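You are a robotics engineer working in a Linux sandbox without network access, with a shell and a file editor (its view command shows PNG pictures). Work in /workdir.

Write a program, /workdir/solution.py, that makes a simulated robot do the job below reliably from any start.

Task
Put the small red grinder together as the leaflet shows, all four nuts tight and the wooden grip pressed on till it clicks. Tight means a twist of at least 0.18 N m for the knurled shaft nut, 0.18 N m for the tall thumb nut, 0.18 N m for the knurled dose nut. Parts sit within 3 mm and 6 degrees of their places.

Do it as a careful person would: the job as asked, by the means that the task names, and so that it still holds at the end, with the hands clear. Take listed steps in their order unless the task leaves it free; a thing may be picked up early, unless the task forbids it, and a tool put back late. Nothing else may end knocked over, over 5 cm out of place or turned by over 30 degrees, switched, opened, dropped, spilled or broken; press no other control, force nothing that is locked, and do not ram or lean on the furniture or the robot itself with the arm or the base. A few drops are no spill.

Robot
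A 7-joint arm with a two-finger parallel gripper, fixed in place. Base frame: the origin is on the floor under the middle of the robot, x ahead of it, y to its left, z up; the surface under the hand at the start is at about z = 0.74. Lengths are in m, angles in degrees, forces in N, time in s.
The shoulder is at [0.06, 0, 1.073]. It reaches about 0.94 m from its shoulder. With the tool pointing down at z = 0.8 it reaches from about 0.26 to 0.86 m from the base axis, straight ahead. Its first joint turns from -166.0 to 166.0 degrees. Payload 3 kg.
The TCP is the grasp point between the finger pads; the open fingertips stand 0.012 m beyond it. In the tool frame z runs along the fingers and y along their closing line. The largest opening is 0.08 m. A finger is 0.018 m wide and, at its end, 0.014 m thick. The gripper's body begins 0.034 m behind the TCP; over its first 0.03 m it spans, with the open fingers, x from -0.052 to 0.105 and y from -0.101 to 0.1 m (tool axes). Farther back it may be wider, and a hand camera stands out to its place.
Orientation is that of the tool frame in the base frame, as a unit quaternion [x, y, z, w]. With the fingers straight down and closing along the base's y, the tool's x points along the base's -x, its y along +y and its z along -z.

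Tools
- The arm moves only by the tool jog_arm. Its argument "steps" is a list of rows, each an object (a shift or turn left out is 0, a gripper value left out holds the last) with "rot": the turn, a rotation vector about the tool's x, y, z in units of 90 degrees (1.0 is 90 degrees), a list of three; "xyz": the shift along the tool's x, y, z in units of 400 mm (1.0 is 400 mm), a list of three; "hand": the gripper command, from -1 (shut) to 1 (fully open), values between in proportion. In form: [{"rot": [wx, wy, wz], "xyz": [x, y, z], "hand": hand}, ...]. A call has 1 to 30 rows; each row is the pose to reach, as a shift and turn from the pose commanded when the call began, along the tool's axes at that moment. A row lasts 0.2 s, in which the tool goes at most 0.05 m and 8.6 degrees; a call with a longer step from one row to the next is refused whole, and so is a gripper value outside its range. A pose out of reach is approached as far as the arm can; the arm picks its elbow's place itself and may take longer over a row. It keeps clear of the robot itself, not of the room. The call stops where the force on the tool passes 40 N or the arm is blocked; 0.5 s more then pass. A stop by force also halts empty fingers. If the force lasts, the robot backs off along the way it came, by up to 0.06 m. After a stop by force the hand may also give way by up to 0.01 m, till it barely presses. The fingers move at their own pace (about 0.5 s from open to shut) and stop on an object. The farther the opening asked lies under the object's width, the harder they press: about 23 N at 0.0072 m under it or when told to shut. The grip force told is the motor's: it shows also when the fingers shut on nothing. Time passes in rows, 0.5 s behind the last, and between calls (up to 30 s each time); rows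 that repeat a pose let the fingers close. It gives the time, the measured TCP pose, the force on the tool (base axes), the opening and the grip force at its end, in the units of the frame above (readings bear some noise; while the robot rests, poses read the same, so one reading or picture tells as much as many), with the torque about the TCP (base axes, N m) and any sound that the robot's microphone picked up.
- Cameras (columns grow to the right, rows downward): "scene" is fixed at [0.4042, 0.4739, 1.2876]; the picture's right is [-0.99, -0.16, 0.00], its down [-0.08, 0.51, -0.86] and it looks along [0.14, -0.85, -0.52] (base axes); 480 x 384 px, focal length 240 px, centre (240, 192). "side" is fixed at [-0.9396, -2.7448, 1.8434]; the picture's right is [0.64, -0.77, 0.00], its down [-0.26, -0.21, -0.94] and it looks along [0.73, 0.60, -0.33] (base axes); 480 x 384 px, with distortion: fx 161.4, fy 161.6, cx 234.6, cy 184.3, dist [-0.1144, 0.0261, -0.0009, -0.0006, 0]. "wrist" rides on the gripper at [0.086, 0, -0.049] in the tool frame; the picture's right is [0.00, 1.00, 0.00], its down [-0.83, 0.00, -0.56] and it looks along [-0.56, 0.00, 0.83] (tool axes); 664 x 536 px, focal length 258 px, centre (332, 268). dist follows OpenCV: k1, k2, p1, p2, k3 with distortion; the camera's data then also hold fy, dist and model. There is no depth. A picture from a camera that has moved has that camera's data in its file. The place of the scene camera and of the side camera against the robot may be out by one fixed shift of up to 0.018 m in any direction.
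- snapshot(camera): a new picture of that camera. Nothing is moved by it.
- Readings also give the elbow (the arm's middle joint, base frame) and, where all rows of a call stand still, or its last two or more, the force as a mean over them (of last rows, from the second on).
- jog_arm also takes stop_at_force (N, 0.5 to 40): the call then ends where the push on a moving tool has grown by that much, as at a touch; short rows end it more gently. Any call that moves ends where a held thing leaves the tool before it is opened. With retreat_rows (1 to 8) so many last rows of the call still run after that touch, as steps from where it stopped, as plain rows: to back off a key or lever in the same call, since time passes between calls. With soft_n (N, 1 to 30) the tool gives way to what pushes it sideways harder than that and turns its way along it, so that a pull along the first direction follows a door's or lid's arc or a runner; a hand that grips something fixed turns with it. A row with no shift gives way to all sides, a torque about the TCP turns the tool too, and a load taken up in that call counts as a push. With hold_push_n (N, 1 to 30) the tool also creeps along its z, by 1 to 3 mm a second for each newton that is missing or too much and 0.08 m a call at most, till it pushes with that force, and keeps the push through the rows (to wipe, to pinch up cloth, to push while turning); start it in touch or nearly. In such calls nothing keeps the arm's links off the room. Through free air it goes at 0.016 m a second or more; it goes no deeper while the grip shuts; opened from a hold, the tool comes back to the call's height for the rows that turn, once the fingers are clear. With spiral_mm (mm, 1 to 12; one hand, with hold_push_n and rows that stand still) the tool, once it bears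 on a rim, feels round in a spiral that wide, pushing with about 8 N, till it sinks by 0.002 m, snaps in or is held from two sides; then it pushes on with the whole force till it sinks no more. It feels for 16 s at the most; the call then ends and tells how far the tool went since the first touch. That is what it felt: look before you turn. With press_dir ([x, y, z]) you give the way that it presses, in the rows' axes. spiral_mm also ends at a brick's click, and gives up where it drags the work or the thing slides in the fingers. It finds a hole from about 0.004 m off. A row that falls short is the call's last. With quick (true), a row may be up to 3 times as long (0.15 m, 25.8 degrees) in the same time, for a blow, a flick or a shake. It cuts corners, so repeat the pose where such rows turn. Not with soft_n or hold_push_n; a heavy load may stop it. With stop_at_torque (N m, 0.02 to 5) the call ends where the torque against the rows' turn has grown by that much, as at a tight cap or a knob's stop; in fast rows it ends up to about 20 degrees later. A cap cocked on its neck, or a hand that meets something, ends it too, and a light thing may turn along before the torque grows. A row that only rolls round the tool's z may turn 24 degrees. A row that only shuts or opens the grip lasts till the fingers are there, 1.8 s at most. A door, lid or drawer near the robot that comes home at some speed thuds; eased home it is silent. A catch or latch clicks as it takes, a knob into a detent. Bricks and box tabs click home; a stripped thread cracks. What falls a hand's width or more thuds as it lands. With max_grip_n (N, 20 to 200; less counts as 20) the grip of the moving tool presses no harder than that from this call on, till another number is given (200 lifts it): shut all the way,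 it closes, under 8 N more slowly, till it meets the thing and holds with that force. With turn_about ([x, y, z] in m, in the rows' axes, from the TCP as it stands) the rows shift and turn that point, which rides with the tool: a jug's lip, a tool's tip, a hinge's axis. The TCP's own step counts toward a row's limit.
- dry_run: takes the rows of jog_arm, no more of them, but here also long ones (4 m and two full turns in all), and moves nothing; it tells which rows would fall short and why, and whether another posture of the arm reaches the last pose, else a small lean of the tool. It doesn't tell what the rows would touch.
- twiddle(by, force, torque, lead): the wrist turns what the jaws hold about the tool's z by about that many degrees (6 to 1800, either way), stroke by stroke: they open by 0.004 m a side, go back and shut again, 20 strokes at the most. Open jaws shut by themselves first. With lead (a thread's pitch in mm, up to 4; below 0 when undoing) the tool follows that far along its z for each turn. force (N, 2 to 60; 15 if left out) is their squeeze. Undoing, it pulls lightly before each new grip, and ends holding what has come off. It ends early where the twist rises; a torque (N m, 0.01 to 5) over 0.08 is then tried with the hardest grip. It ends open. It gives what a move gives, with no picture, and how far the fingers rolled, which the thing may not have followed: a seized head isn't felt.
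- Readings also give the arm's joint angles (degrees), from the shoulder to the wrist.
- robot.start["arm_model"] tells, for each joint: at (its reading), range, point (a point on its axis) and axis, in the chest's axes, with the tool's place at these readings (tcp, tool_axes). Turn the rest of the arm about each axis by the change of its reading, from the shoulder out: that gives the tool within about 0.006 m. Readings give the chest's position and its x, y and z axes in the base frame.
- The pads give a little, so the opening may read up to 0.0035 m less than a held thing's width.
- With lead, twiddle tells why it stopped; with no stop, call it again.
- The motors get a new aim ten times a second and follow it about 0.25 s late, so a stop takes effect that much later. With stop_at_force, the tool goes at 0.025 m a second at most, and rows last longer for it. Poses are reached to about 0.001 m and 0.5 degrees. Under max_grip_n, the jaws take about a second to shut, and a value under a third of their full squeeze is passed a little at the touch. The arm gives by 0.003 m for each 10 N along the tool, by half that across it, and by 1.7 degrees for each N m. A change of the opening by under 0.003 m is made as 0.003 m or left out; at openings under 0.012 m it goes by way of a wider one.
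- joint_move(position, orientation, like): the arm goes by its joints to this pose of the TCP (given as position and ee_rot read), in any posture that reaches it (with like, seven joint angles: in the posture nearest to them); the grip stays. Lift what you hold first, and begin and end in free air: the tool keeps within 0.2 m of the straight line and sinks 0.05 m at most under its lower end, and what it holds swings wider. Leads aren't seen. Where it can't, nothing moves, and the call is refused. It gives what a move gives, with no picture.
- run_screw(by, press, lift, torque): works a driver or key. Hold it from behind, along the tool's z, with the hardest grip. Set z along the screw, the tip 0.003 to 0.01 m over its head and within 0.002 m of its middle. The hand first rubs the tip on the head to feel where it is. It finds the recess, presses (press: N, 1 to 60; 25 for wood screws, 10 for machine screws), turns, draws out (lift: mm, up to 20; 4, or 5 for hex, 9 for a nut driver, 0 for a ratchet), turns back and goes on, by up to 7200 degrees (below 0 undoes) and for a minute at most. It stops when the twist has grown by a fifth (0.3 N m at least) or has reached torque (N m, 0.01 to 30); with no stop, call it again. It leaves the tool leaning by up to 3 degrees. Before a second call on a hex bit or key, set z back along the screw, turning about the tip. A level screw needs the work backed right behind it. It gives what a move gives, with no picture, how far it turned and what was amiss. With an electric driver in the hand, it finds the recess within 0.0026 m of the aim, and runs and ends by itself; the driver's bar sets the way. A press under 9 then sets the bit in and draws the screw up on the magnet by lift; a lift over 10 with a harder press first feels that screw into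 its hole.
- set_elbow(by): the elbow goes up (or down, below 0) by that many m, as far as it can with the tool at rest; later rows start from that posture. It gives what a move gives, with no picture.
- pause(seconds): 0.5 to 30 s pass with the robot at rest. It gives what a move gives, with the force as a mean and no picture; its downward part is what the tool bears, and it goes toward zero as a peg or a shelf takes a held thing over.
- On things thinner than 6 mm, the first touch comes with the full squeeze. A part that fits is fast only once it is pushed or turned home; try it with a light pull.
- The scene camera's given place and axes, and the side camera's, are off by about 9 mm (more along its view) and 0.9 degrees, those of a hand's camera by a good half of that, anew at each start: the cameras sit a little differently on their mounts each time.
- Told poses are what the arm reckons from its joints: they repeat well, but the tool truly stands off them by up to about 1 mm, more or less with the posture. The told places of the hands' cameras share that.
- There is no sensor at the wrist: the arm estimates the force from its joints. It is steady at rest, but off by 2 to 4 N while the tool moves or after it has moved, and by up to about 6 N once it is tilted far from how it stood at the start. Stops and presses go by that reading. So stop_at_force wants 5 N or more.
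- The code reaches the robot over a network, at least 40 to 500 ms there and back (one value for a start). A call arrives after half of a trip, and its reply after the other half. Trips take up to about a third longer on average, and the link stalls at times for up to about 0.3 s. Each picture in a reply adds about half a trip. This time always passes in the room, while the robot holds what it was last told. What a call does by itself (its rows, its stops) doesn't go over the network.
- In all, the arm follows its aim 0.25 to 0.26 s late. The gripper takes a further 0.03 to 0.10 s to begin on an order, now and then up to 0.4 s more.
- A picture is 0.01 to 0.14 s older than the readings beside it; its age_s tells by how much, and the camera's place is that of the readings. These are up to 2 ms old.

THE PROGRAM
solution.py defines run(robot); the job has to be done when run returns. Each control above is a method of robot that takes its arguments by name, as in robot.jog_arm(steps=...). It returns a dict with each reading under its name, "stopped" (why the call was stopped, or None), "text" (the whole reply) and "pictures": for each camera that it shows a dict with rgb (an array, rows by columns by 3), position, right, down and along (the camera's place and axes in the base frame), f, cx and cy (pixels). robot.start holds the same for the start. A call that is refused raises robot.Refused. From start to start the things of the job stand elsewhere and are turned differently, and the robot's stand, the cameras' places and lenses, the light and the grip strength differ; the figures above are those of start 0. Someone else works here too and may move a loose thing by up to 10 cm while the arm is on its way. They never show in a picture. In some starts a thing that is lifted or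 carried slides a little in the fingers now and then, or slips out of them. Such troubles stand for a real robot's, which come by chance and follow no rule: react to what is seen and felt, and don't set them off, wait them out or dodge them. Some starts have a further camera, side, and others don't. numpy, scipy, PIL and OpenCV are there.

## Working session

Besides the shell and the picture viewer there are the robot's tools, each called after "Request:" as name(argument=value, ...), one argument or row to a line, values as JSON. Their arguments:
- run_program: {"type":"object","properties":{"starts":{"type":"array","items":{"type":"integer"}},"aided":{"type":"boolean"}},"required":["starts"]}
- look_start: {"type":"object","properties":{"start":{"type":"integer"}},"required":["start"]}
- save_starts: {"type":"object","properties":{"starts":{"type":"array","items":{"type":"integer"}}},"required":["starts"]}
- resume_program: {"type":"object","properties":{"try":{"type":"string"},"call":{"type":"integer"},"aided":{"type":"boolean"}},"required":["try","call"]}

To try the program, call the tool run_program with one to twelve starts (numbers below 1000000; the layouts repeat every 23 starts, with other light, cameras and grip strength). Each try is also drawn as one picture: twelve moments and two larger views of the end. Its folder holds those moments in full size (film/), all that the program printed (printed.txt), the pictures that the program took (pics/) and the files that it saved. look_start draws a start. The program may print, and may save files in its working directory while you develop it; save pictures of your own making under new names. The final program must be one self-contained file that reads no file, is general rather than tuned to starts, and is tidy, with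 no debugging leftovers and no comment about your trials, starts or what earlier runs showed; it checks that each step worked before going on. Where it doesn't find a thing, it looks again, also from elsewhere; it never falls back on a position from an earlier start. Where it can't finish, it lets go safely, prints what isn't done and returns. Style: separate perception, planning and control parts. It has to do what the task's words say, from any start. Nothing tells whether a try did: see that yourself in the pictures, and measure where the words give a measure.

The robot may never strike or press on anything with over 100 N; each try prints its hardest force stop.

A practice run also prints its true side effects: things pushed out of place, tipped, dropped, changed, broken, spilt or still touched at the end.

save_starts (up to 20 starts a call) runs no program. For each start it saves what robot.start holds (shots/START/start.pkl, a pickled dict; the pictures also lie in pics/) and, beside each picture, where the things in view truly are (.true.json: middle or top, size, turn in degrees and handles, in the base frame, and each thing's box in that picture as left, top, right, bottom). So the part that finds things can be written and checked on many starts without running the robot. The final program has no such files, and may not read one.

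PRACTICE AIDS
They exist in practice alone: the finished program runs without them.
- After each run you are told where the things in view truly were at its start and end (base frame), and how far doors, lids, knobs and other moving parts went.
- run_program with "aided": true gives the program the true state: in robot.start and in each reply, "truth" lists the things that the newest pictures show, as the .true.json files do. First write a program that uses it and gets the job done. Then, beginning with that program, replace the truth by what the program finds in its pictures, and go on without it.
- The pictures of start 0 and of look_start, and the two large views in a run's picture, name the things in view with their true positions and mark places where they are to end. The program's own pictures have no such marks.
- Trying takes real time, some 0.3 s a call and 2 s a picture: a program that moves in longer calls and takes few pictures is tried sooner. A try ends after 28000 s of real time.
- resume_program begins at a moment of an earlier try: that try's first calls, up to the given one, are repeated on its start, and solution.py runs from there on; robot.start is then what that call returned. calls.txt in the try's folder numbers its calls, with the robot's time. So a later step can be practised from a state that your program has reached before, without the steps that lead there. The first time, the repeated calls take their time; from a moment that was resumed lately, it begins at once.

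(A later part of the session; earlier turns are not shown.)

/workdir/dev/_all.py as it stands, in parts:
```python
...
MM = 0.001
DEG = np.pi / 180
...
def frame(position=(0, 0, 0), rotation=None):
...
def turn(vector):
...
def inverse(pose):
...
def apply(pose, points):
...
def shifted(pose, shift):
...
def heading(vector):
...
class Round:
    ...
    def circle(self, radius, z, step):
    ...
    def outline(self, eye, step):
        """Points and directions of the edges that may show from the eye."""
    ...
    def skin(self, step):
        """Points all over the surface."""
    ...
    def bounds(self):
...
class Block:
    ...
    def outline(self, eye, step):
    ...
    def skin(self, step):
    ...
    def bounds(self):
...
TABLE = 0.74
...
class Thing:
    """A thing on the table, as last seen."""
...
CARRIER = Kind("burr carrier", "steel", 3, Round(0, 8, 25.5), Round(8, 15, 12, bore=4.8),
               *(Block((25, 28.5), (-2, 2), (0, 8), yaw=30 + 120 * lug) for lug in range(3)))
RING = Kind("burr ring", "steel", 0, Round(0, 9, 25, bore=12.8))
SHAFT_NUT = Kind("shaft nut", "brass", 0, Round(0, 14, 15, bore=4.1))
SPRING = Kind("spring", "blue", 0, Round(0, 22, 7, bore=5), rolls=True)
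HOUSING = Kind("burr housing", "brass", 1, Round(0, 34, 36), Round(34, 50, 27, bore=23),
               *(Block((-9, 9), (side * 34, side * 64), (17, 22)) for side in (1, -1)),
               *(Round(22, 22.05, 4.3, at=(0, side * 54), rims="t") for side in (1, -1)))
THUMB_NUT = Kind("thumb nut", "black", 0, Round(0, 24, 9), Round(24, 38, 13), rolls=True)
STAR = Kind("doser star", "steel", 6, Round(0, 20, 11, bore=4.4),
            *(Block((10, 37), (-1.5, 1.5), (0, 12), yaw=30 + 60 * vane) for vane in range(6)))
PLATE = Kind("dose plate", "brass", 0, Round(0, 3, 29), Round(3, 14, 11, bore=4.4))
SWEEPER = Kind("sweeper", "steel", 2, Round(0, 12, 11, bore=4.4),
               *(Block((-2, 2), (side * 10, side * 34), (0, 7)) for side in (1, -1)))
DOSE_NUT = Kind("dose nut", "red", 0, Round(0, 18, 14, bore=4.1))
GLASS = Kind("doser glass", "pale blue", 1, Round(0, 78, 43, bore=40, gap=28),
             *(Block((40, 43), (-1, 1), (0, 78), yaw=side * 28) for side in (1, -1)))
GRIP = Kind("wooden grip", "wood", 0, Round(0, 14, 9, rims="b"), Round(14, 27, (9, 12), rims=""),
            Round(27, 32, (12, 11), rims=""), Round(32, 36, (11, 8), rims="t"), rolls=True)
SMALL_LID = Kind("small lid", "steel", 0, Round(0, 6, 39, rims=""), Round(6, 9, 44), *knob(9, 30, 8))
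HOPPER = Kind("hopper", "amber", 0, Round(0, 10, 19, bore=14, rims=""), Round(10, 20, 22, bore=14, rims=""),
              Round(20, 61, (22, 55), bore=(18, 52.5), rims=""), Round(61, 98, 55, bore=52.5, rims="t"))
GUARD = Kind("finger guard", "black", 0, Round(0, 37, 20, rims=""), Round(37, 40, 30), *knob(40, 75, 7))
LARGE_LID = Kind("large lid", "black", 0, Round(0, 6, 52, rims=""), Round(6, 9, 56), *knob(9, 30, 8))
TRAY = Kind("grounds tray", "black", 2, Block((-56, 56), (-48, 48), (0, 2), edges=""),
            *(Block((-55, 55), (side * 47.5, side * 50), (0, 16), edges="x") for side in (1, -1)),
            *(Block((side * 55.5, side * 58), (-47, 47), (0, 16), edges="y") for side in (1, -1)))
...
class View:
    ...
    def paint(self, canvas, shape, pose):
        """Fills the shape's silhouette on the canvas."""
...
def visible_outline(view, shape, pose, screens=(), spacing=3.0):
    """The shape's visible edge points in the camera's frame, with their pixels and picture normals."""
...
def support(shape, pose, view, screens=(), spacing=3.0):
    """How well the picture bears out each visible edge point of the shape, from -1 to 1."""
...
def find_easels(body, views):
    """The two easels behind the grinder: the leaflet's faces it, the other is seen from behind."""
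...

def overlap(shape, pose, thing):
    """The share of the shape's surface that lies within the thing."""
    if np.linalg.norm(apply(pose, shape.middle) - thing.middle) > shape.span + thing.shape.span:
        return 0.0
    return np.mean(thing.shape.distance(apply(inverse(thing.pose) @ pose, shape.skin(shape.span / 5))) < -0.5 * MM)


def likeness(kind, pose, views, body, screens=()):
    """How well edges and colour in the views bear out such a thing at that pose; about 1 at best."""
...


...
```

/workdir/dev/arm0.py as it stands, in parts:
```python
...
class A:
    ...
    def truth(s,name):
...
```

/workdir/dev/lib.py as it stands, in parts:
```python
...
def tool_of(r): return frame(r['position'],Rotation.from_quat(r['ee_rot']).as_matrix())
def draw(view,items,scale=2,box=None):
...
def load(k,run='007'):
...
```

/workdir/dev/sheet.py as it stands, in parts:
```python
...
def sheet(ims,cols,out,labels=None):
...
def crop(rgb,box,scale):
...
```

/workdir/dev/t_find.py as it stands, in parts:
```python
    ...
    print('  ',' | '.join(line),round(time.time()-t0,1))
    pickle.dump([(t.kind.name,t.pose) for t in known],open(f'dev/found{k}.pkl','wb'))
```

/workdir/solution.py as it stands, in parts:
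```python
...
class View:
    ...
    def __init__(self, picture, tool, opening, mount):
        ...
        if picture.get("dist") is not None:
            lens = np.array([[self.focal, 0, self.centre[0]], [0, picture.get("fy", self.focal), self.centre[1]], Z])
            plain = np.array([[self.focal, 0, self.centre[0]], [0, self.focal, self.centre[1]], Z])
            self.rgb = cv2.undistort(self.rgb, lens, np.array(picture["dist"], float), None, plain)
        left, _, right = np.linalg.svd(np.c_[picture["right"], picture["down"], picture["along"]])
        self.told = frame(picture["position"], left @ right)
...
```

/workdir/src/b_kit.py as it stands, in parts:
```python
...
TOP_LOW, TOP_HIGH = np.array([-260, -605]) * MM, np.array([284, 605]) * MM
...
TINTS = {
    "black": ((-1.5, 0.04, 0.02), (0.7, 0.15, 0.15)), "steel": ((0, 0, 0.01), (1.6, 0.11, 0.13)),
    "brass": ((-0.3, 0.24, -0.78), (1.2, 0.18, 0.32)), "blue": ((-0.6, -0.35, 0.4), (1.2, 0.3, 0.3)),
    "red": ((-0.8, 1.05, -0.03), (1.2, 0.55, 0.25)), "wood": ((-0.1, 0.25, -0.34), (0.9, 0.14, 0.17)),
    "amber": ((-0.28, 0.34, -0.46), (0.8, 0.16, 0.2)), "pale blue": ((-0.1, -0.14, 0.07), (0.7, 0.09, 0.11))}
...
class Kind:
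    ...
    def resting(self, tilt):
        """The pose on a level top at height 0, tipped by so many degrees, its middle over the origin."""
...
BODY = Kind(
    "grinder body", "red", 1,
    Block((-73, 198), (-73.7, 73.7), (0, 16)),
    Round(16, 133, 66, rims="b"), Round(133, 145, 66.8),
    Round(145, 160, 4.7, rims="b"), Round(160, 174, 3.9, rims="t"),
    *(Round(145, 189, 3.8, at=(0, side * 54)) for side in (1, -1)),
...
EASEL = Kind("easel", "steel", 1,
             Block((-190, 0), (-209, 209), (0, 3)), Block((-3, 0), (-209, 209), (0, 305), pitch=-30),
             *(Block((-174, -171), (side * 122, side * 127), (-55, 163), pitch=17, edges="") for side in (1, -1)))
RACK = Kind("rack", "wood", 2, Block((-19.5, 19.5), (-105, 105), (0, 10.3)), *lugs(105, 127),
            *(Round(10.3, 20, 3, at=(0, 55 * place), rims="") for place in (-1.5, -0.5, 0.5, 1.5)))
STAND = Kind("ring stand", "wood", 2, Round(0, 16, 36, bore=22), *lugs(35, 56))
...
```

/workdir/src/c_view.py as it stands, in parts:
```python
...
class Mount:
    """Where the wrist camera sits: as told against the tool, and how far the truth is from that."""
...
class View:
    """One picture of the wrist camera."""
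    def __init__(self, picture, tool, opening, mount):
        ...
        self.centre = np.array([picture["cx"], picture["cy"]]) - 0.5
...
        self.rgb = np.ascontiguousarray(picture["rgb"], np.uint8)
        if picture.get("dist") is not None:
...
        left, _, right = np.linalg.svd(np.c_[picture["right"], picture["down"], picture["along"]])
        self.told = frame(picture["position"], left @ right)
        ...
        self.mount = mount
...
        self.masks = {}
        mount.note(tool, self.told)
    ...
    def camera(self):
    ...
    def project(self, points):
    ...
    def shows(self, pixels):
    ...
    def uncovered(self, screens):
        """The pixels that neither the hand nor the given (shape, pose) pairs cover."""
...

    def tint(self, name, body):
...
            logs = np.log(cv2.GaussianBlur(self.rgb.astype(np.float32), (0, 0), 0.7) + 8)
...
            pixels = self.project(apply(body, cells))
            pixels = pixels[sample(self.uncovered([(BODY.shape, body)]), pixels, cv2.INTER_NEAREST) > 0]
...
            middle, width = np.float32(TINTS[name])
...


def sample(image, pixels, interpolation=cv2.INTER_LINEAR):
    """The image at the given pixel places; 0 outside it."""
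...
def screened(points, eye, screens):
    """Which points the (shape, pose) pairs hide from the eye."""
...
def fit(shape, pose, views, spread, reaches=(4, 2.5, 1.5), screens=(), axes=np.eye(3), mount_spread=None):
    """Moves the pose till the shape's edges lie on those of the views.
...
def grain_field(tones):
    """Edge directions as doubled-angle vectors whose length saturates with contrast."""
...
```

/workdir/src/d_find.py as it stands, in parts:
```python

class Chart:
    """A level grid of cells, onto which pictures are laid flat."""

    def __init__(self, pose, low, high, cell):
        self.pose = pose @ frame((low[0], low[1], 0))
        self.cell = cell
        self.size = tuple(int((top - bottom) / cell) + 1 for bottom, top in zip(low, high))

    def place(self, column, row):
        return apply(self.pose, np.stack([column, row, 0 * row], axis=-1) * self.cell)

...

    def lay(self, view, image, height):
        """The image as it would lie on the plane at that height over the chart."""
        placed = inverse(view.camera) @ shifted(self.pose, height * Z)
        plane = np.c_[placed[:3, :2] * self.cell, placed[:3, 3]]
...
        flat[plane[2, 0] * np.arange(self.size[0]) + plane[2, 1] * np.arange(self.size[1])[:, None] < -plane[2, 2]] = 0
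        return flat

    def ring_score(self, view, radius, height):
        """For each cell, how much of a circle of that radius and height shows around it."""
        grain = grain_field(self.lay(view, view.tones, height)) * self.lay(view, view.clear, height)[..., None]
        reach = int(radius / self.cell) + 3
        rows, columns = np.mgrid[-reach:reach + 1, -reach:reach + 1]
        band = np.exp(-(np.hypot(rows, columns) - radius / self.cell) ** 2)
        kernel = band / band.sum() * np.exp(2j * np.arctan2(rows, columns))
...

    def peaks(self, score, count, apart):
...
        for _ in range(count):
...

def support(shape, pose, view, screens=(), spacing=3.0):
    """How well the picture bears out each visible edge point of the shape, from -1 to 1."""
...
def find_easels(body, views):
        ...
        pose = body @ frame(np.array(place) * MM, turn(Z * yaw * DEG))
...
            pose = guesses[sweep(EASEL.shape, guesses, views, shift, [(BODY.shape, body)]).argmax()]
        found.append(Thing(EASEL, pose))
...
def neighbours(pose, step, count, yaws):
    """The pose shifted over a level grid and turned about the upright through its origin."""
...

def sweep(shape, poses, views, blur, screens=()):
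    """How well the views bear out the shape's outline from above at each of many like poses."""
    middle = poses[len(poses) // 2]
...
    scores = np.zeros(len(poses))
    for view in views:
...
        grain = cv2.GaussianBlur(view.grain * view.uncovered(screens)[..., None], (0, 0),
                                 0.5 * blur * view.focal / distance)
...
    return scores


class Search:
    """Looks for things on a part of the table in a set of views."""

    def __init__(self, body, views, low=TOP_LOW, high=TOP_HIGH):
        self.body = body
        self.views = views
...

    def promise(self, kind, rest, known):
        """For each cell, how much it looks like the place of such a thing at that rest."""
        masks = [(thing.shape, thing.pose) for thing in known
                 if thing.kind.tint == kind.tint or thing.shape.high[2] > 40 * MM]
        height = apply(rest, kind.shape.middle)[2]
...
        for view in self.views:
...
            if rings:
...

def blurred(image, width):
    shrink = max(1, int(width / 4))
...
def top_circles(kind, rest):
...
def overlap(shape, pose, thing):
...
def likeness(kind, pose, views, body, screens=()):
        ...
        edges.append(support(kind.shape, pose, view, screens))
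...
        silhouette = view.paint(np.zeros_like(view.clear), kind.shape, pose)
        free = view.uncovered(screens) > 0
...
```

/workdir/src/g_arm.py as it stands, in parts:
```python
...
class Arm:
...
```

```bash
cd /workdir
python3 - <<'EOF'
s=open('src/d_find.py').read()
a=s.index('class Chart'); b=s.index('def support')
s=s[:a]+'''class Chart:
    """A level grid of cells, onto which pictures are laid flat."""

    def __init__(self, pose, low, high, cell):
        self.pose = pose @ frame((low[0], low[1], 0))
        self.cell = cell
        self.size = tuple(int((top - bottom) / cell) + 1 for bottom, top in zip(low, high))

    def place(self, column, row):
        return apply(self.pose, np.stack([column, row, 0 * row], axis=-1) * self.cell)

    def window(self, middle, reach):
        """The part of the chart about a point, and the slices of its cells."""
        middle = apply(inverse(self.pose), middle)[:2]
        low = np.clip((middle - reach) // self.cell, 0, np.array(self.size) - 8).astype(int)
        high = np.clip((middle + reach) // self.cell, low + 8, self.size).astype(int)
        return (Chart(self.pose, low * self.cell, (high - 0.5) * self.cell, self.cell),
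                (slice(low[1], high[1]), slice(low[0], high[0])))

    def lay(self, view, image, height):
        """The image as it would lie on the plane at that height over the chart."""
        placed = inverse(view.camera) @ shifted(self.pose, height * Z)
        plane = np.c_[placed[:3, :2] * self.cell, placed[:3, 3]]
        flat = cv2.warpPerspective(image, view.lens @ plane, self.size, flags=cv2.INTER_LINEAR | cv2.WARP_INVERSE_MAP)
        flat[plane[2, 0] * np.arange(self.size[0]) + plane[2, 1] * np.arange(self.size[1])[:, None] < -plane[2, 2]] = 0
        return flat

    def ring_score(self, view, radius, height):
        """For each cell, how much of a circle of that radius and height shows around it."""
        grain = grain_field(self.lay(view, view.tones, height)) * self.lay(view, view.clear, height)[..., None]
        reach = int(radius / self.cell) + 3
        rows, columns = np.mgrid[-reach:reach + 1, -reach:reach + 1]
        band = np.exp(-(np.hypot(rows, columns) - radius / self.cell) ** 2)
        kernel = band / band.sum() * np.exp(2j * np.arctan2(rows, columns))
        return sum(cv2.filter2D(layer, -1, np.float32(weights), borderType=cv2.BORDER_CONSTANT)
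                   for layer, weights in zip(cv2.split(grain), (kernel.real, kernel.imag)))

    def peaks(self, score, count, apart):
        """The places of the best scores that lie so far apart and come near the very best."""
        score, least = score.copy(), 0.35 * score.max()
        for _ in range(count):
            _, best, _, (column, row) = cv2.minMaxLoc(score)
            if best <= least:
                return
            cv2.circle(score, (column, row), int(apart / self.cell), -9, -1)
            yield self.place(column, row)


'''+s[b:]
a=s.index('def sweep'); b=s.index('def blurred')
s=s[:a]+'''def sweep(shape, poses, views, blur, screens=()):
    """How well the views bear out the shape's outline from above at each of many like poses."""
    middle = poses[len(poses) // 2]
    points, ways = shape.outline(middle[2, :3] * 10, max(shape.span / 8, 2.5 * MM))
    points, ways = np.float32(np.c_[points, np.ones(len(points))].T), np.float32(ways.T)
    scores = np.zeros(len(poses))
    for view in views:
        onto = np.float32(view.lens @ (inverse(view.camera) @ poses)[:, :3])
        u, v, depth = (onto @ points).transpose(1, 0, 2)
        du, dv, deeper = (onto[..., :3] @ ways).transpose(1, 0, 2)
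        u, v = u / np.maximum(depth, 1e-3), v / np.maximum(depth, 1e-3)
        du, dv = du - u * deeper, dv - v * deeper
        distance = np.linalg.norm(apply(middle, shape.middle) - view.camera[:3, 3])
        grain = cv2.GaussianBlur(view.grain * view.uncovered(screens)[..., None], (0, 0),
                                 0.5 * blur * view.focal / distance)
        grain = sample(grain, np.dstack([u, v]))
        match = (grain[..., 0] * (dv * dv - du * du) - grain[..., 1] * 2 * du * dv) / (du * du + dv * dv + 1e-9)
        scores += (match * (depth > 0)).mean(axis=1)
    return scores


class Search:
    """Looks for things on a part of the table in a set of views."""

    def __init__(self, body, views, low=TOP_LOW, high=TOP_HIGH):
        self.body = body
        self.views = views
        self.chart = Chart(body, low, high, 1.6 * MM)

    def promise(self, kind, rest, known):
        """For each cell, how much it looks like the place of such a thing at that rest."""
        masks = [(thing.shape, thing.pose) for thing in known
                 if thing.kind.tint == kind.tint or thing.shape.high[2] > 40 * MM]
        height = apply(rest, kind.shape.middle)[2]
        first, second = np.zeros((2,) + self.chart.size[::-1], np.float32)
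        for view in self.views:
            chart, cells = self.chart.window(view.camera[:3, 3] + 0.2 * view.camera[:3, 2], 0.27)
            tint = chart.lay(view, view.tint(kind.tint, self.body) * view.uncovered(masks), height) / np.float32(255)
            score = blurred(tint, 0.45 * kind.shape.span / chart.cell)
            rings = [chart.ring_score(view, radius, z) for radius, z in top_circles(kind, rest) if score.max() > 0.1]
            if rings:
                score *= 0.15 + np.mean(rings, axis=0)
            second[cells] = np.maximum(second[cells], np.minimum(first[cells], score))
            first[cells] = np.maximum(first[cells], score)
        return first + second

    def best_views(self, shape, pose, screens):
        """The views that show the most of the shape, and from the nearest."""
        points = apply(pose, shape.skin(shape.span / 2))
        merits = []
        for view in self.views:
            seen = view.shows(view.project(points))
            seen[seen] = ~screened(points[seen], view.camera[:3, 3], screens)
            merits.append(seen.mean() ** 3 / np.linalg.norm(view.camera[:3, 3] - points.mean(axis=0)) ** 2)
        return [self.views[index] for index in np.argsort(merits)[::-1][:3] if merits[index] > 0.3 * max(merits) > 0]

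    def examine(self, kind, rest, place, known):
        """Fits the thing about a place; gives its score and pose."""
        shape = kind.shape
        screens = [(thing.shape, thing.pose) for thing in known if thing.shape.high[2] > 25 * MM]
        views = self.best_views(shape, frame(place) @ rest, screens)
        if not views:
            return 0.0, None
        lying = abs(rest[2, 2]) < 0.7
        folds = 1 if lying else kind.folds
        step = max(shape.span / 14, 1.5 * MM) * (1.4 if lying else 1)
        yaws = np.arange(0, 360 / folds, 10 if lying else 6) * DEG if folds else [0]
        beneath = [thing.shape.solids[0].bounds()[1][2] for thing in known if thing.shape.high[2] < 25 * MM
                   and thing.shape.distance(apply(inverse(thing.pose), place + MM * Z)) < 6 * MM]
        guesses = np.vstack([neighbours(frame(place + lift * Z), step, 4, yaws) @ rest
                             for lift in [0] + [share * max(beneath) for share in (0.5, 1) if beneath]])
        pose = guesses[sweep(shape, guesses, views, step).argmax()]
        pose = settle(kind, pose, views, screens, step, (3, 2.5, 2, 1.5))
        if any(overlap(shape, pose, thing) > 0.2 for thing in known):
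            return 0.0, None
        return likeness(kind, pose, views, self.body, screens), pose

    def find(self, kind, known, tilts):
        """The score and pose of the best match of that kind apart from the known things."""
        best = 0.0, None
        for tilt in tilts:
            rest = kind.resting(tilt)
            for place in self.chart.peaks(self.promise(kind, rest, known), 4, 0.7 * kind.shape.span):
                match = self.examine(kind, rest, place, known)
                best = max(best, match, key=lambda entry: entry[0])
                if match[0] > 0.7:
                    break
        return best


def settle(kind, pose, views, screens, doubt, reaches):
    """Fits a thing that rests on the table; one that rolls may lie at any slope."""
    lying = abs(pose[2, 2]) < 0.7
    spread = np.r_[doubt, doubt, (3 if kind.rolls else 0.7) * MM, (6 if lying else 0.7) * DEG,
                   (0 if lying else 0.7) * DEG, (5 if lying or kind.folds else 0) * DEG]
    return fit(kind.shape, pose, views, spread, reaches, screens, turn(Z * (heading(pose[:3, 2]) + np.pi / 2)))


'''+s[b:]
s=s.replace("        tint = view.tint(kind.tint, body)\n","        tint = view.tint(kind.tint, body) / np.float32(255)\n")
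s=s.replace('''        for shift, swing in ((16 * MM, 3 * DEG), (4 * MM, 1 * DEG)):
            guesses = neighbours(pose, shift, 5, np.arange(-4, 5) * swing)
''','''        for shift, count, swing in ((9 * MM, 8, 2 * DEG), (3 * MM, 4, 0.5 * DEG)):
            guesses = neighbours(pose, shift, count, np.arange(-6, 7) * swing)
''')
open('src/d_find.py','w').write(s)

s=open('src/c_view.py').read()
s=s.replace('''        self.rgb = np.ascontiguousarray(picture["rgb"], np.uint8)
''','''        self.lens = np.array([[self.focal, 0, self.centre[0]], [0, self.focal, self.centre[1]], Z])
        self.rgb = np.ascontiguousarray(picture["rgb"], np.uint8)
''')
s=s.replace('''            lens = np.array([[self.focal, 0, self.centre[0]], [0, picture.get("fy", self.focal), self.centre[1]], Z])
            plain = np.array([[self.focal, 0, self.centre[0]], [0, self.focal, self.centre[1]], Z])
            self.rgb = cv2.undistort(self.rgb, lens, np.array(picture["dist"], float), None, plain)
''','''            lens = self.lens @ np.diag([1, picture.get("fy", self.focal) / self.focal, 1])
            self.rgb = cv2.undistort(self.rgb, lens, np.array(picture["dist"], float), None, self.lens)
''')
s=s.replace("        self.colours = None\n","        self.tints = {}\n")
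a=s.index('    def tint(self'); b=s.index('def sample')
s=s[:a]+'''    def tint(self, name, body):
        """How well each pixel has the named colour (0 to 255), judged against that of the table's top."""
        if name not in self.tints:
            logs = np.log(cv2.GaussianBlur(self.rgb.astype(np.float32), (0, 0), 0.7) + 8)
            mix = np.float32([[0, 1, 0], [1, -1, 0], [0, -1, 1]])
            cells = np.mgrid[TOP_LOW[0] + 0.1:TOP_HIGH[0]:0.01, TOP_LOW[1]:TOP_HIGH[1]:0.01, 0:1].reshape(3, -1).T
            pixels = self.project(apply(body, cells))
            pixels = pixels[sample(self.uncovered([(BODY.shape, body)]), pixels, cv2.INTER_NEAREST) > 0]
            table = np.median((sample(logs, pixels) if len(pixels) else logs[0]) @ mix.T, axis=0)
            middle, width = np.float32(TINTS[name])
            off = cv2.transform(logs, np.c_[mix, -table - middle] / width[:, None])
            off = cv2.transform(off * off, np.ones((1, 3)))
            self.tints[name] = (255 / (1 + off * off * off)).astype(np.uint8)
        return self.tints[name]


'''+s[b:]
open('src/c_view.py','w').write(s)
EOF
export OMP_NUM_THREADS=1 OPENBLAS_NUM_THREADS=1; python3 dev/t_find.py 1 6 10;  python3 -m cProfile -s tottime dev/t_find.py 0 | sed -n 3,16p | cut -c1-150
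```

```text
1 easels [(array([-162.,  336.]), 1), (array([-422., -122.]), 180)] 0.9
   dstray 1.11/1 | rgelid 1.14/1 | hopper 0.99/1 | rglass 0.89/4 | alllid 0.88/1 | ousing 0.89/1 | rack 0.94 | gstand 0.81 | rguard 0.88/1 | eplate 1.05/1 | arrier 0.45/4 | rrring 0.43/1 | erstar 0.64/1 | weeper 0.72/1 | aftnut 1.07/2 | osenut 1.08/0 | umbnut 0.80/1 t89 | umbnut 0.66/3 t89 | engrip 0.75 t82 | spring 0.84/2 t180 | spring 0.81/2 13.6
6 easels [(array([-182.,  346.]), -5), (array([-420., -120.]), 180)] 0.9
   dstray 1.03/2 | rgelid 0.94/1 | hopper 1.00/1 | rglass 0.97/3 | alllid 0.90/1 | ousing 0.82/0 | rack 1.07 | gstand 0.93 | rguard 0.87/1 | eplate 1.11/0 | arrier 0.63/1 | rrring 0.41/1 | erstar 0.67/1 | weeper 0.78/1 | aftnut 1.09/0 | osenut 1.12/0 | umbnut 0.66/2 t89 | umbnut 0.46/5 t88 | engrip 0.95 t80 | spring 0.87/0 t180 | spring 0.98/1 12.2
10 easels [(array([-185.,  359.]), -2), (array([-420., -120.]), -180)] 0.6
   dstray 0.98/1 | rgelid 1.10/2 | hopper 0.95/2 | rglass 0.87/3 | alllid 0.88/0 | ousing 0.78/1 | rack 0.98 | gstand 0.83 | rguard 0.93/1 | eplate 1.05/1 | arrier 0.49/2 | rrring 0.37/1 | erstar 0.64/1 | weeper 0.65/1 | aftnut 1.06/1 | osenut 1.09/1 | umbnut 0.76/1 t88 | umbnut 0.84/2 t88 | engrip 0.95 t81 | spring 0.85/2 t180 | spring 0.81/1 10.8
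         3531832 function calls (3516428 primitive calls) in 15.546 seconds

   Ordered by: internal time

   ncalls  tottime  percall  cumtime  percall filename:lineno(function)
     1126    4.405    0.004    4.405    0.004 {filter2D}
     1591    1.545    0.001    1.545    0.001 {warpPerspective}
       75    1.024    0.014    2.059    0.027 _all.py:656(sweep)
      873    0.748    0.001    0.748    0.001 {GaussianBlur}
   121971    0.424    0.000    0.424    0.000 {method 'reduce' of 'numpy.ufunc' objects}
     5412    0.414    0.000    0.414    0.000 {remap}
    38690    0.408    0.000    0.724    0.000 _all.py:206(box_crossing)
      578    0.338    0.001    0.756    0.001 _all.py:555(grain_field)
    18698    0.308    0.000    0.418    0.000 _index_tricks_impl.py:344(__getitem__)
```

```bash
cd /workdir && cat > dev/t_false.py <<'EOF'
from truth import *
ORDER=[TRAY,LARGE_LID,HOPPER,GLASS,SMALL_LID,HOUSING,RACK,STAND,GUARD,PLATE,CARRIER,RING,STAR,SWEEPER,SHAFT_NUT,DOSE_NUT,THUMB_NUT,THUMB_NUT,GRIP,SPRING,SPRING]
for k in map(int,sys.argv[1:]):
    d,vs=load(k); body=d['body']; use=[v for v in vs if v.tag!='search']
    known=[Thing(BODY,body)]+find_easels(body,use); S=Search(body,use); line=[]
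    for i,K in enumerate(ORDER):
        tl=(0,85,180) if K.rolls else (0,)
        sc,P=S.find(K,known,tl); known.append(Thing(K,P))
        if ORDER[i+1:i+2]!=[K]:
            s2,P2=S.find(K,known,tl)
            if s2>0.2 or sc<0.5: line.append(f"{K.name} {sc:.2f}>{s2:.2f}"+(f"@{np.round(apply(inverse(body),P2[:3,3])[:2]*1000).astype(int)}" if s2>.2 else ''))
    print(k,' | '.join(line))
    pickle.dump([(t.kind.name,t.pose) for t in known],open(f'dev/found{k}.pkl','wb'))
EOF
export OMP_NUM_THREADS=1 OPENBLAS_NUM_THREADS=1 && (python3 dev/t_false.py 0 1 2 3 4 5 > v/o1.txt &  sleep 2; python3 dev/t_false.py 6 7 8 9 10 11 > v/o2.txt; wait); cat v/o1.txt v/o2.txt
cat > dev/t.py <<'EOF'
from truth import *
A=pickle.load(open('runs/004_start0/shots.pkl','rb'));B=pickle.load(open('runs/005_start0/shots.pkl','rb')); d,_=load(0); m=Mount(); m.error=d['error']
ims=[]
for s in (A[11],B[14]):
    v=View(s,tool_of(s['read']),.08,m); P=fit(RING.shape,frame((.589,.141,.74)),[v],np.r_[2*MM,2*MM,.5*MM,0,0,0]); u=v.project(P[:3,3]).astype(int); box=(u[0]-60,u[1]-60,u[0]+60,u[1]+60)
    print(likeness(RING,P,[v],d['body'])); ims+=[crop(v.rgb,box,3),draw(v,[(RING.shape,P)],3,np.array(box))]
sheet(ims,4,'v/a.png')
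EOF
python3 dev/t.py
```

```text
0 grounds tray 1.14>0.59@[-128  175] | small lid 0.93>0.27@[  38 -165] | burr housing 0.92>0.24@[ 71 207] | finger guard 0.93>0.24@[ 48 -97] | dose plate 1.08>0.36@[-158 -211] | burr carrier 0.81>0.43@[ 260 -346] | burr ring 0.68>0.21@[ 211 -154] | doser star 0.74>0.74@[ 235 -121] | sweeper 0.78>0.78@[205 336] | thumb nut 0.75>0.42@[ 32 -85]
1 grounds tray 1.11>0.58@[-78 163] | large lid 1.14>0.21@[ -50 -480] | small lid 0.88>0.20@[242 310] | dose plate 1.05>0.27@[ 230 -473] | burr carrier 0.45>0.35@[ 136 -132] | burr ring 0.43>0.20 | sweeper 0.72>0.72@[ 74 214] | thumb nut 0.66>0.36@[ 137 -130]
2 grounds tray 1.01>0.55@[-80 187] | small lid 0.78>0.24@[ 148 -299] | burr housing 0.84>0.29@[ 74 266] | dose plate 1.15>0.27@[  49 -231] | burr carrier 0.56>0.32@[ -73 -325] | burr ring 0.57>0.27@[ 151 -208] | sweeper 0.75>0.75@[ 51 343] | thumb nut 0.83>0.23@[ -87 -343]
3 grounds tray 1.10>0.59@[-47 205] | large lid 1.17>0.32@[-169 -295] | small lid 0.85>0.45@[-32 200] | burr housing 0.95>0.30@[106 293] | burr carrier 0.59>0.34@[ -71 -147] | burr ring 0.56>0.25@[85 96] | sweeper 0.64>0.64@[100 444] | thumb nut 0.76>0.35@[ -66 -146] | wooden grip 0.86>0.22@[  37 -262]
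4 grounds tray 1.00>0.56@[-21 178] | large lid 1.10>0.22@[-172 -205] | small lid 0.83>0.21@[  25 -142] | burr housing 0.93>0.26@[ 41 303] | dose plate 1.08>0.28@[-105 -291] | burr carrier 0.67>0.41@[ 188 -494] | burr ring 0.61>0.23@[107 367] | doser star 0.61>0.61@[ 90 160] | sweeper 0.80>0.80@[138 274] | thumb nut 0.78>0.21@[ 186 -485]
5 grounds tray 1.05>0.54@[-53 168] | large lid 1.13>0.30@[-187 -226] | small lid 0.80>0.30@[-43 167] | burr housing 0.90>0.28@[103 295] | dose plate 1.13>0.33@[ 176 -508] | burr ring 0.44>0.22@[ 127 -407] | doser star 0.59>0.59@[ 89 195] | sweeper 0.57>0.57@[-117  446] | thumb nut 0.86>0.42@[-140    3]
6 grounds tray 1.03>0.43@[-111   26] | large lid 0.94>0.28@[ -83 -322] | small lid 0.90>0.30@[242 -20] | burr housing 0.82>0.29@[255 274] | dose plate 1.11>0.30@[  37 -245] | burr carrier 0.63>0.25@[ 206 -454] | burr ring 0.41>0.16 | doser star 0.67>0.67@[ 53 157] | sweeper 0.78>0.64@[-52 145] | thumb nut 0.46>0.33@[ 214 -460]
7 grounds tray 1.04>0.53@[-51 153] | large lid 1.08>0.28@[-172  -76] | small lid 0.82>0.23@[ 149 -206] | dose plate 1.02>0.38@[-173 -175] | burr carrier 0.63>0.22@[ 60 345] | doser star 0.67>0.67@[ 87 140] | sweeper 0.67>0.67@[ 60 344] | thumb nut 0.79>0.30@[-174 -235]
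8 grounds tray 1.04>0.55@[-45 276] | large lid 1.01>0.20@[ 132 -172] | small lid 0.93>0.22@[-142 -316] | dose plate 1.04>0.31@[ 101 -280] | burr carrier 0.50>0.38@[ 232 -475] | burr ring 0.60>0.22@[  98 -285] | sweeper 0.75>0.75@[ 81 321] | thumb nut 0.70>0.38@[ 232 -474]
9 grounds tray 0.97>0.46@[ -1 191] | large lid 1.03>0.21@[-160 -426] | burr housing 0.86>0.29@[ 96 308] | burr carrier 0.68>0.26@[  60 -310] | burr ring 0.40>0.19 | sweeper 0.77>0.77@[-70  97] | thumb nut 0.58>0.57@[-50  99]
10 grounds tray 0.98>0.53@[-60 194] | large lid 1.10>0.23@[  91 -418] | burr housing 0.78>0.34@[ 74 218] | dose plate 1.05>0.26@[  53 -177] | burr carrier 0.49>0.33@[ 137 -174] | burr ring 0.37>0.18 | doser star 0.64>0.64@[236 -71] | sweeper 0.65>0.65@[ 57 356] | thumb nut 0.84>0.46@[ 137 -174]
11 grounds tray 0.98>0.57@[-84 183] | large lid 1.10>0.29@[-157 -347] | burr housing 0.85>0.24@[ 77 267] | dose plate 1.13>0.24@[ 258 -366] | burr carrier 0.58>0.40@[  85 -365] | sweeper 0.78>0.72@[134 334] | thumb nut 0.79>0.50@[  87 -367]
0.6729044061377458Traceback (most recent call last):
  File "/workdir/dev/t.py", line 6, in <module>
    print(likeness(RING,P,[v],d['body'])); ims+=[crop(v.rgb,box,3),draw(v,[(RING.shape,P)],3,np.array(box))]
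                                                                   ~~~~^^^^^^^^^^^^^^^^^^^^^^^^^^^^^^^^^^^^
  File "/workdir/dev/lib.py", line 10, in draw
    box=box or (0,0,664,536); im=np.array(crop(view.rgb,box,scale))
        ^^^^^^^^^^^^^^^^^^^^
ValueError: The truth value of an array with more than one element is ambiguous. Use a.any() or a.all()
```

View /workdir/v/a.png

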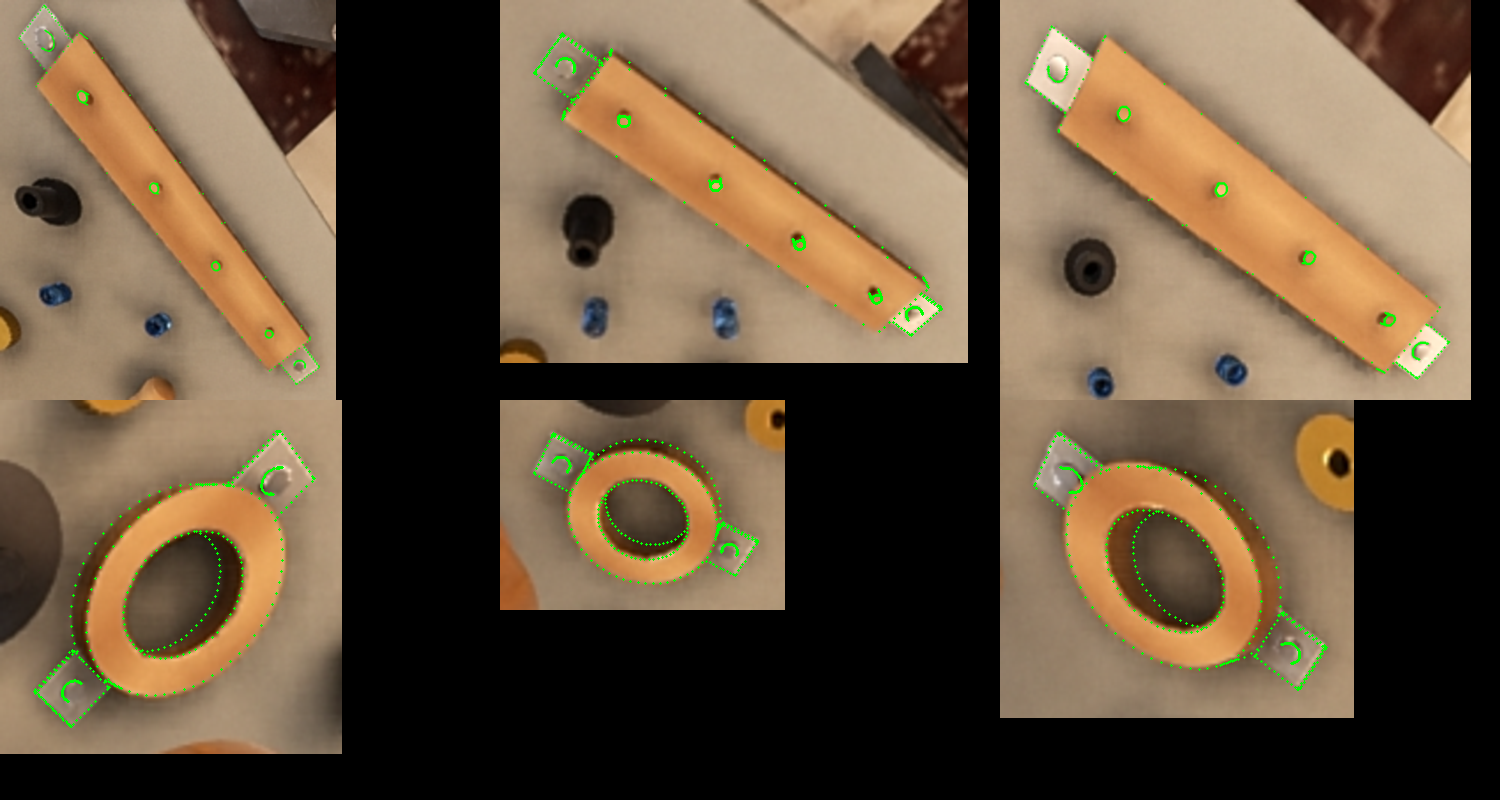

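```bash
cd /workdir && python3 - <<'EOF'
s=open('src/d_find.py').read()
a=s.index('def overlap'); b=s.index('def likeness')
s=s[:a]+'''def overlap(shape, pose, thing):
    """The share of the shape's surface that lies within the thing or on its surface."""
    if np.linalg.norm(apply(pose, shape.middle) - thing.middle) > shape.span + thing.shape.span:
        return 0.0
    return np.mean(thing.shape.distance(apply(inverse(thing.pose) @ pose, shape.skin(shape.span / 5))) < 0.7 * MM)


'''+s[b:]
s=s.replace("overlap(shape, pose, thing) > 0.2","overlap(shape, pose, thing) > 0.4")
open('src/d_find.py','w').write(s)
EOF
cat > dev/t_comp.py <<'EOF'
from truth import *
import _all
from collections import defaultdict
KINDS={k.name:k for k in vars(_all).values() if isinstance(k,Kind)}
def found(k): return [Thing(KINDS[n],P) for n,P in pickle.load(open(f'dev/found{k}.pkl','rb'))]
def comps(kind,pose,views,body,screens):
    E,I,O,C=[],[],[],[]
    for v in views:
        E.append(support(kind.shape,pose,v,screens)); tint=v.tint(kind.tint,body)/255; sil=v.paint(np.zeros_like(v.clear),kind.shape,pose); free=v.uncovered(screens)>0
        I.append(tint[(sil>0)&free]); O.append(tint[(cv2.dilate(sil,np.ones((7,7)))>sil)&free])
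        _,px,_=visible_outline(v,kind.shape,pose,screens,1.0); m=np.zeros_like(sil); px=np.round(px).astype(int); m[px[:,1],px[:,0]]=1
        m=(sil>cv2.dilate(m,np.ones((3,3))))&free; C.append(np.linalg.norm(v.grain[m],axis=1))
    return [np.concatenate(x).mean() if len(np.concatenate(x)) else 0 for x in (E,I,O,C)]
if __name__=='__main__':
  R=defaultdict(list)
  for k in range(12):
    d,vs=load(k); body=d['body']; use=[v for v in vs if v.tag!='search']; S=Search(body,use); F=found(k)
    for th in F[3:]:
        others=[t for t in F if t is not th]; scr=[(t.shape,t.pose) for t in others if t.shape.high[2]>25*MM]
        R[th.kind.name].append(comps(th.kind,th.pose,S.best_views(th.shape,th.pose,scr),body,scr))
        for K,tl in {RING:[(CARRIER,0),(THUMB_NUT,85),(THUMB_NUT,180)],CARRIER:[(RING,0),(SWEEPER,0)],STAR:[(SWEEPER,0),(THUMB_NUT,180)],SWEEPER:[(STAR,0)],LARGE_LID:[(TRAY,0)],SHAFT_NUT:[(PLATE,0)]}.get(th.kind,[]):
            sc,P=S.examine(K,K.resting(tl),np.r_[th.middle[:2],TABLE],others)
            if P is not None: R[f'  {K.name[-7:]}{tl} on {th.kind.name[-7:]}'].append(comps(K,P,S.best_views(K.shape,P,scr),body,scr))
  np.set_printoptions(precision=2)
  for n,a in R.items(): print(f'{n:26s}',*[c+str(np.percentile(np.array(a)[:,i],[0,50,100])) for i,c in enumerate('EIOC')])
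EOF
python3 dev/t_comp.py
```

```text
grounds tray               E[0.74 0.78 0.87] I[0.58 0.71 0.87] O[0.03 0.09 0.2 ] C[0.21 0.26 0.34]
large lid                  E[0.68 0.82 0.84] I[0.63 0.91 0.94] O[0.08 0.12 0.24] C[0.09 0.15 0.26]
  ds tray0 on rge lid      E[0.23 0.31 0.36] I[0.53 0.69 0.78] O[0.03 0.05 0.17] C[0.18 0.26 0.37]
hopper                     E[0.55 0.68 0.75] I[0.76 0.79 0.83] O[0.   0.04 0.2 ] C[0.28 0.33 0.37]
doser glass                E[0.59 0.66 0.71] I[0.62 0.75 0.92] O[0.05 0.12 0.26] C[0.1  0.13 0.23]
small lid                  E[0.83 0.87 0.9 ] I[0.75 0.89 0.98] O[0.77 0.88 0.98] C[0.17 0.21 0.24]
burr housing               E[0.6  0.67 0.75] I[0.47 0.55 0.63] O[0.01 0.02 0.07] C[0.52 0.55 0.59]
rack                       E[0.66 0.73 0.76] I[0.74 0.83 0.85] O[0.01 0.02 0.07] C[0.25 0.27 0.34]
ring stand                 E[0.55 0.7  0.76] I[0.39 0.49 0.54] O[0.01 0.04 0.07] C[0.35 0.39 0.49]
finger guard               E[0.56 0.66 0.78] I[0.52 0.7  0.8 ] O[0.03 0.05 0.1 ] C[0.23 0.39 0.49]
dose plate                 E[0.76 0.8  0.83] I[0.67 0.8  0.85] O[0.   0.   0.03] C[0.26 0.36 0.45]
burr carrier               E[0.51 0.64 0.72] I[0.65 0.94 0.97] O[0.67 0.97 0.99] C[0.19 0.38 0.44]
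  rr ring0 on carrier      E[0.48 0.62 0.69] I[0.65 0.93 0.97] O[0.72 0.96 0.99] C[0.27 0.46 0.51]
  sweeper0 on carrier      E[0.1  0.22 0.26] I[0.65 0.91 0.98] O[0.7  0.96 0.99] C[0.46 0.63 0.78]
burr ring                  E[0.39 0.58 0.67] I[0.63 0.8  0.94] O[0.68 0.97 1.  ] C[0.67 0.76 0.79]
  carrier0 on rr ring      E[0.31 0.37 0.45] I[0.65 0.81 0.94] O[0.68 0.97 1.  ] C[0.73 0.8  0.84]
  umb nut85 on rr ring     E[0.14 0.27 0.39] I[0.14 0.29 0.42] O[0.01 0.12 0.29] C[0.59 0.71 0.77]
  umb nut180 on rr ring    E[0.09 0.27 0.41] I[0.18 0.32 0.45] O[0.02 0.09 0.27] C[0.62 0.7  0.76]
doser star                 E[0.6  0.64 0.69] I[0.76 0.86 0.92] O[0.7  0.83 0.96] C[0.35 0.43 0.62]
  sweeper0 on er star      E[0.38 0.43 0.5 ] I[0.8  0.87 0.92] O[0.66 0.79 0.91] C[0.49 0.64 0.8 ]
  umb nut180 on er star    E[0.03 0.14 0.2 ] I[0.08 0.14 0.2 ] O[0.09 0.24 0.35] C[0.64 0.75 0.83]
sweeper                    E[0.63 0.77 0.82] I[0.77 0.88 0.97] O[0.84 0.92 0.99] C[0.26 0.37 0.77]
  er star0 on sweeper      E[0.03 0.16 0.2 ] I[0.85 0.93 0.98] O[0.86 0.96 1.  ] C[0.43 0.56 0.8 ]
shaft nut                  E[0.65 0.81 0.86] I[0.4  0.71 0.8 ] O[0.   0.01 0.03] C[0.29 0.38 0.5 ]
  e plate0 on aft nut      E[0.22 0.27 0.36] I[0.15 0.27 0.3 ] O[0.   0.   0.02] C[0.47 0.56 0.69]
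dose nut                   E[0.81 0.85 0.88] I[0.7  0.84 0.87] O[0.02 0.05 0.06] C[0.21 0.34 0.45]
thumb nut                  E[0.28 0.54 0.68] I[0.35 0.69 0.8 ] O[0.03 0.08 0.27] C[0.41 0.61 0.72]
wooden grip                E[0.5  0.62 0.68] I[0.63 0.77 0.91] O[0.02 0.06 0.2 ] C[0.44 0.54 0.64]
spring                     E[0.47 0.66 0.78] I[0.48 0.61 0.69] O[0.01 0.03 0.08] C[0.67 0.82 0.93]
```

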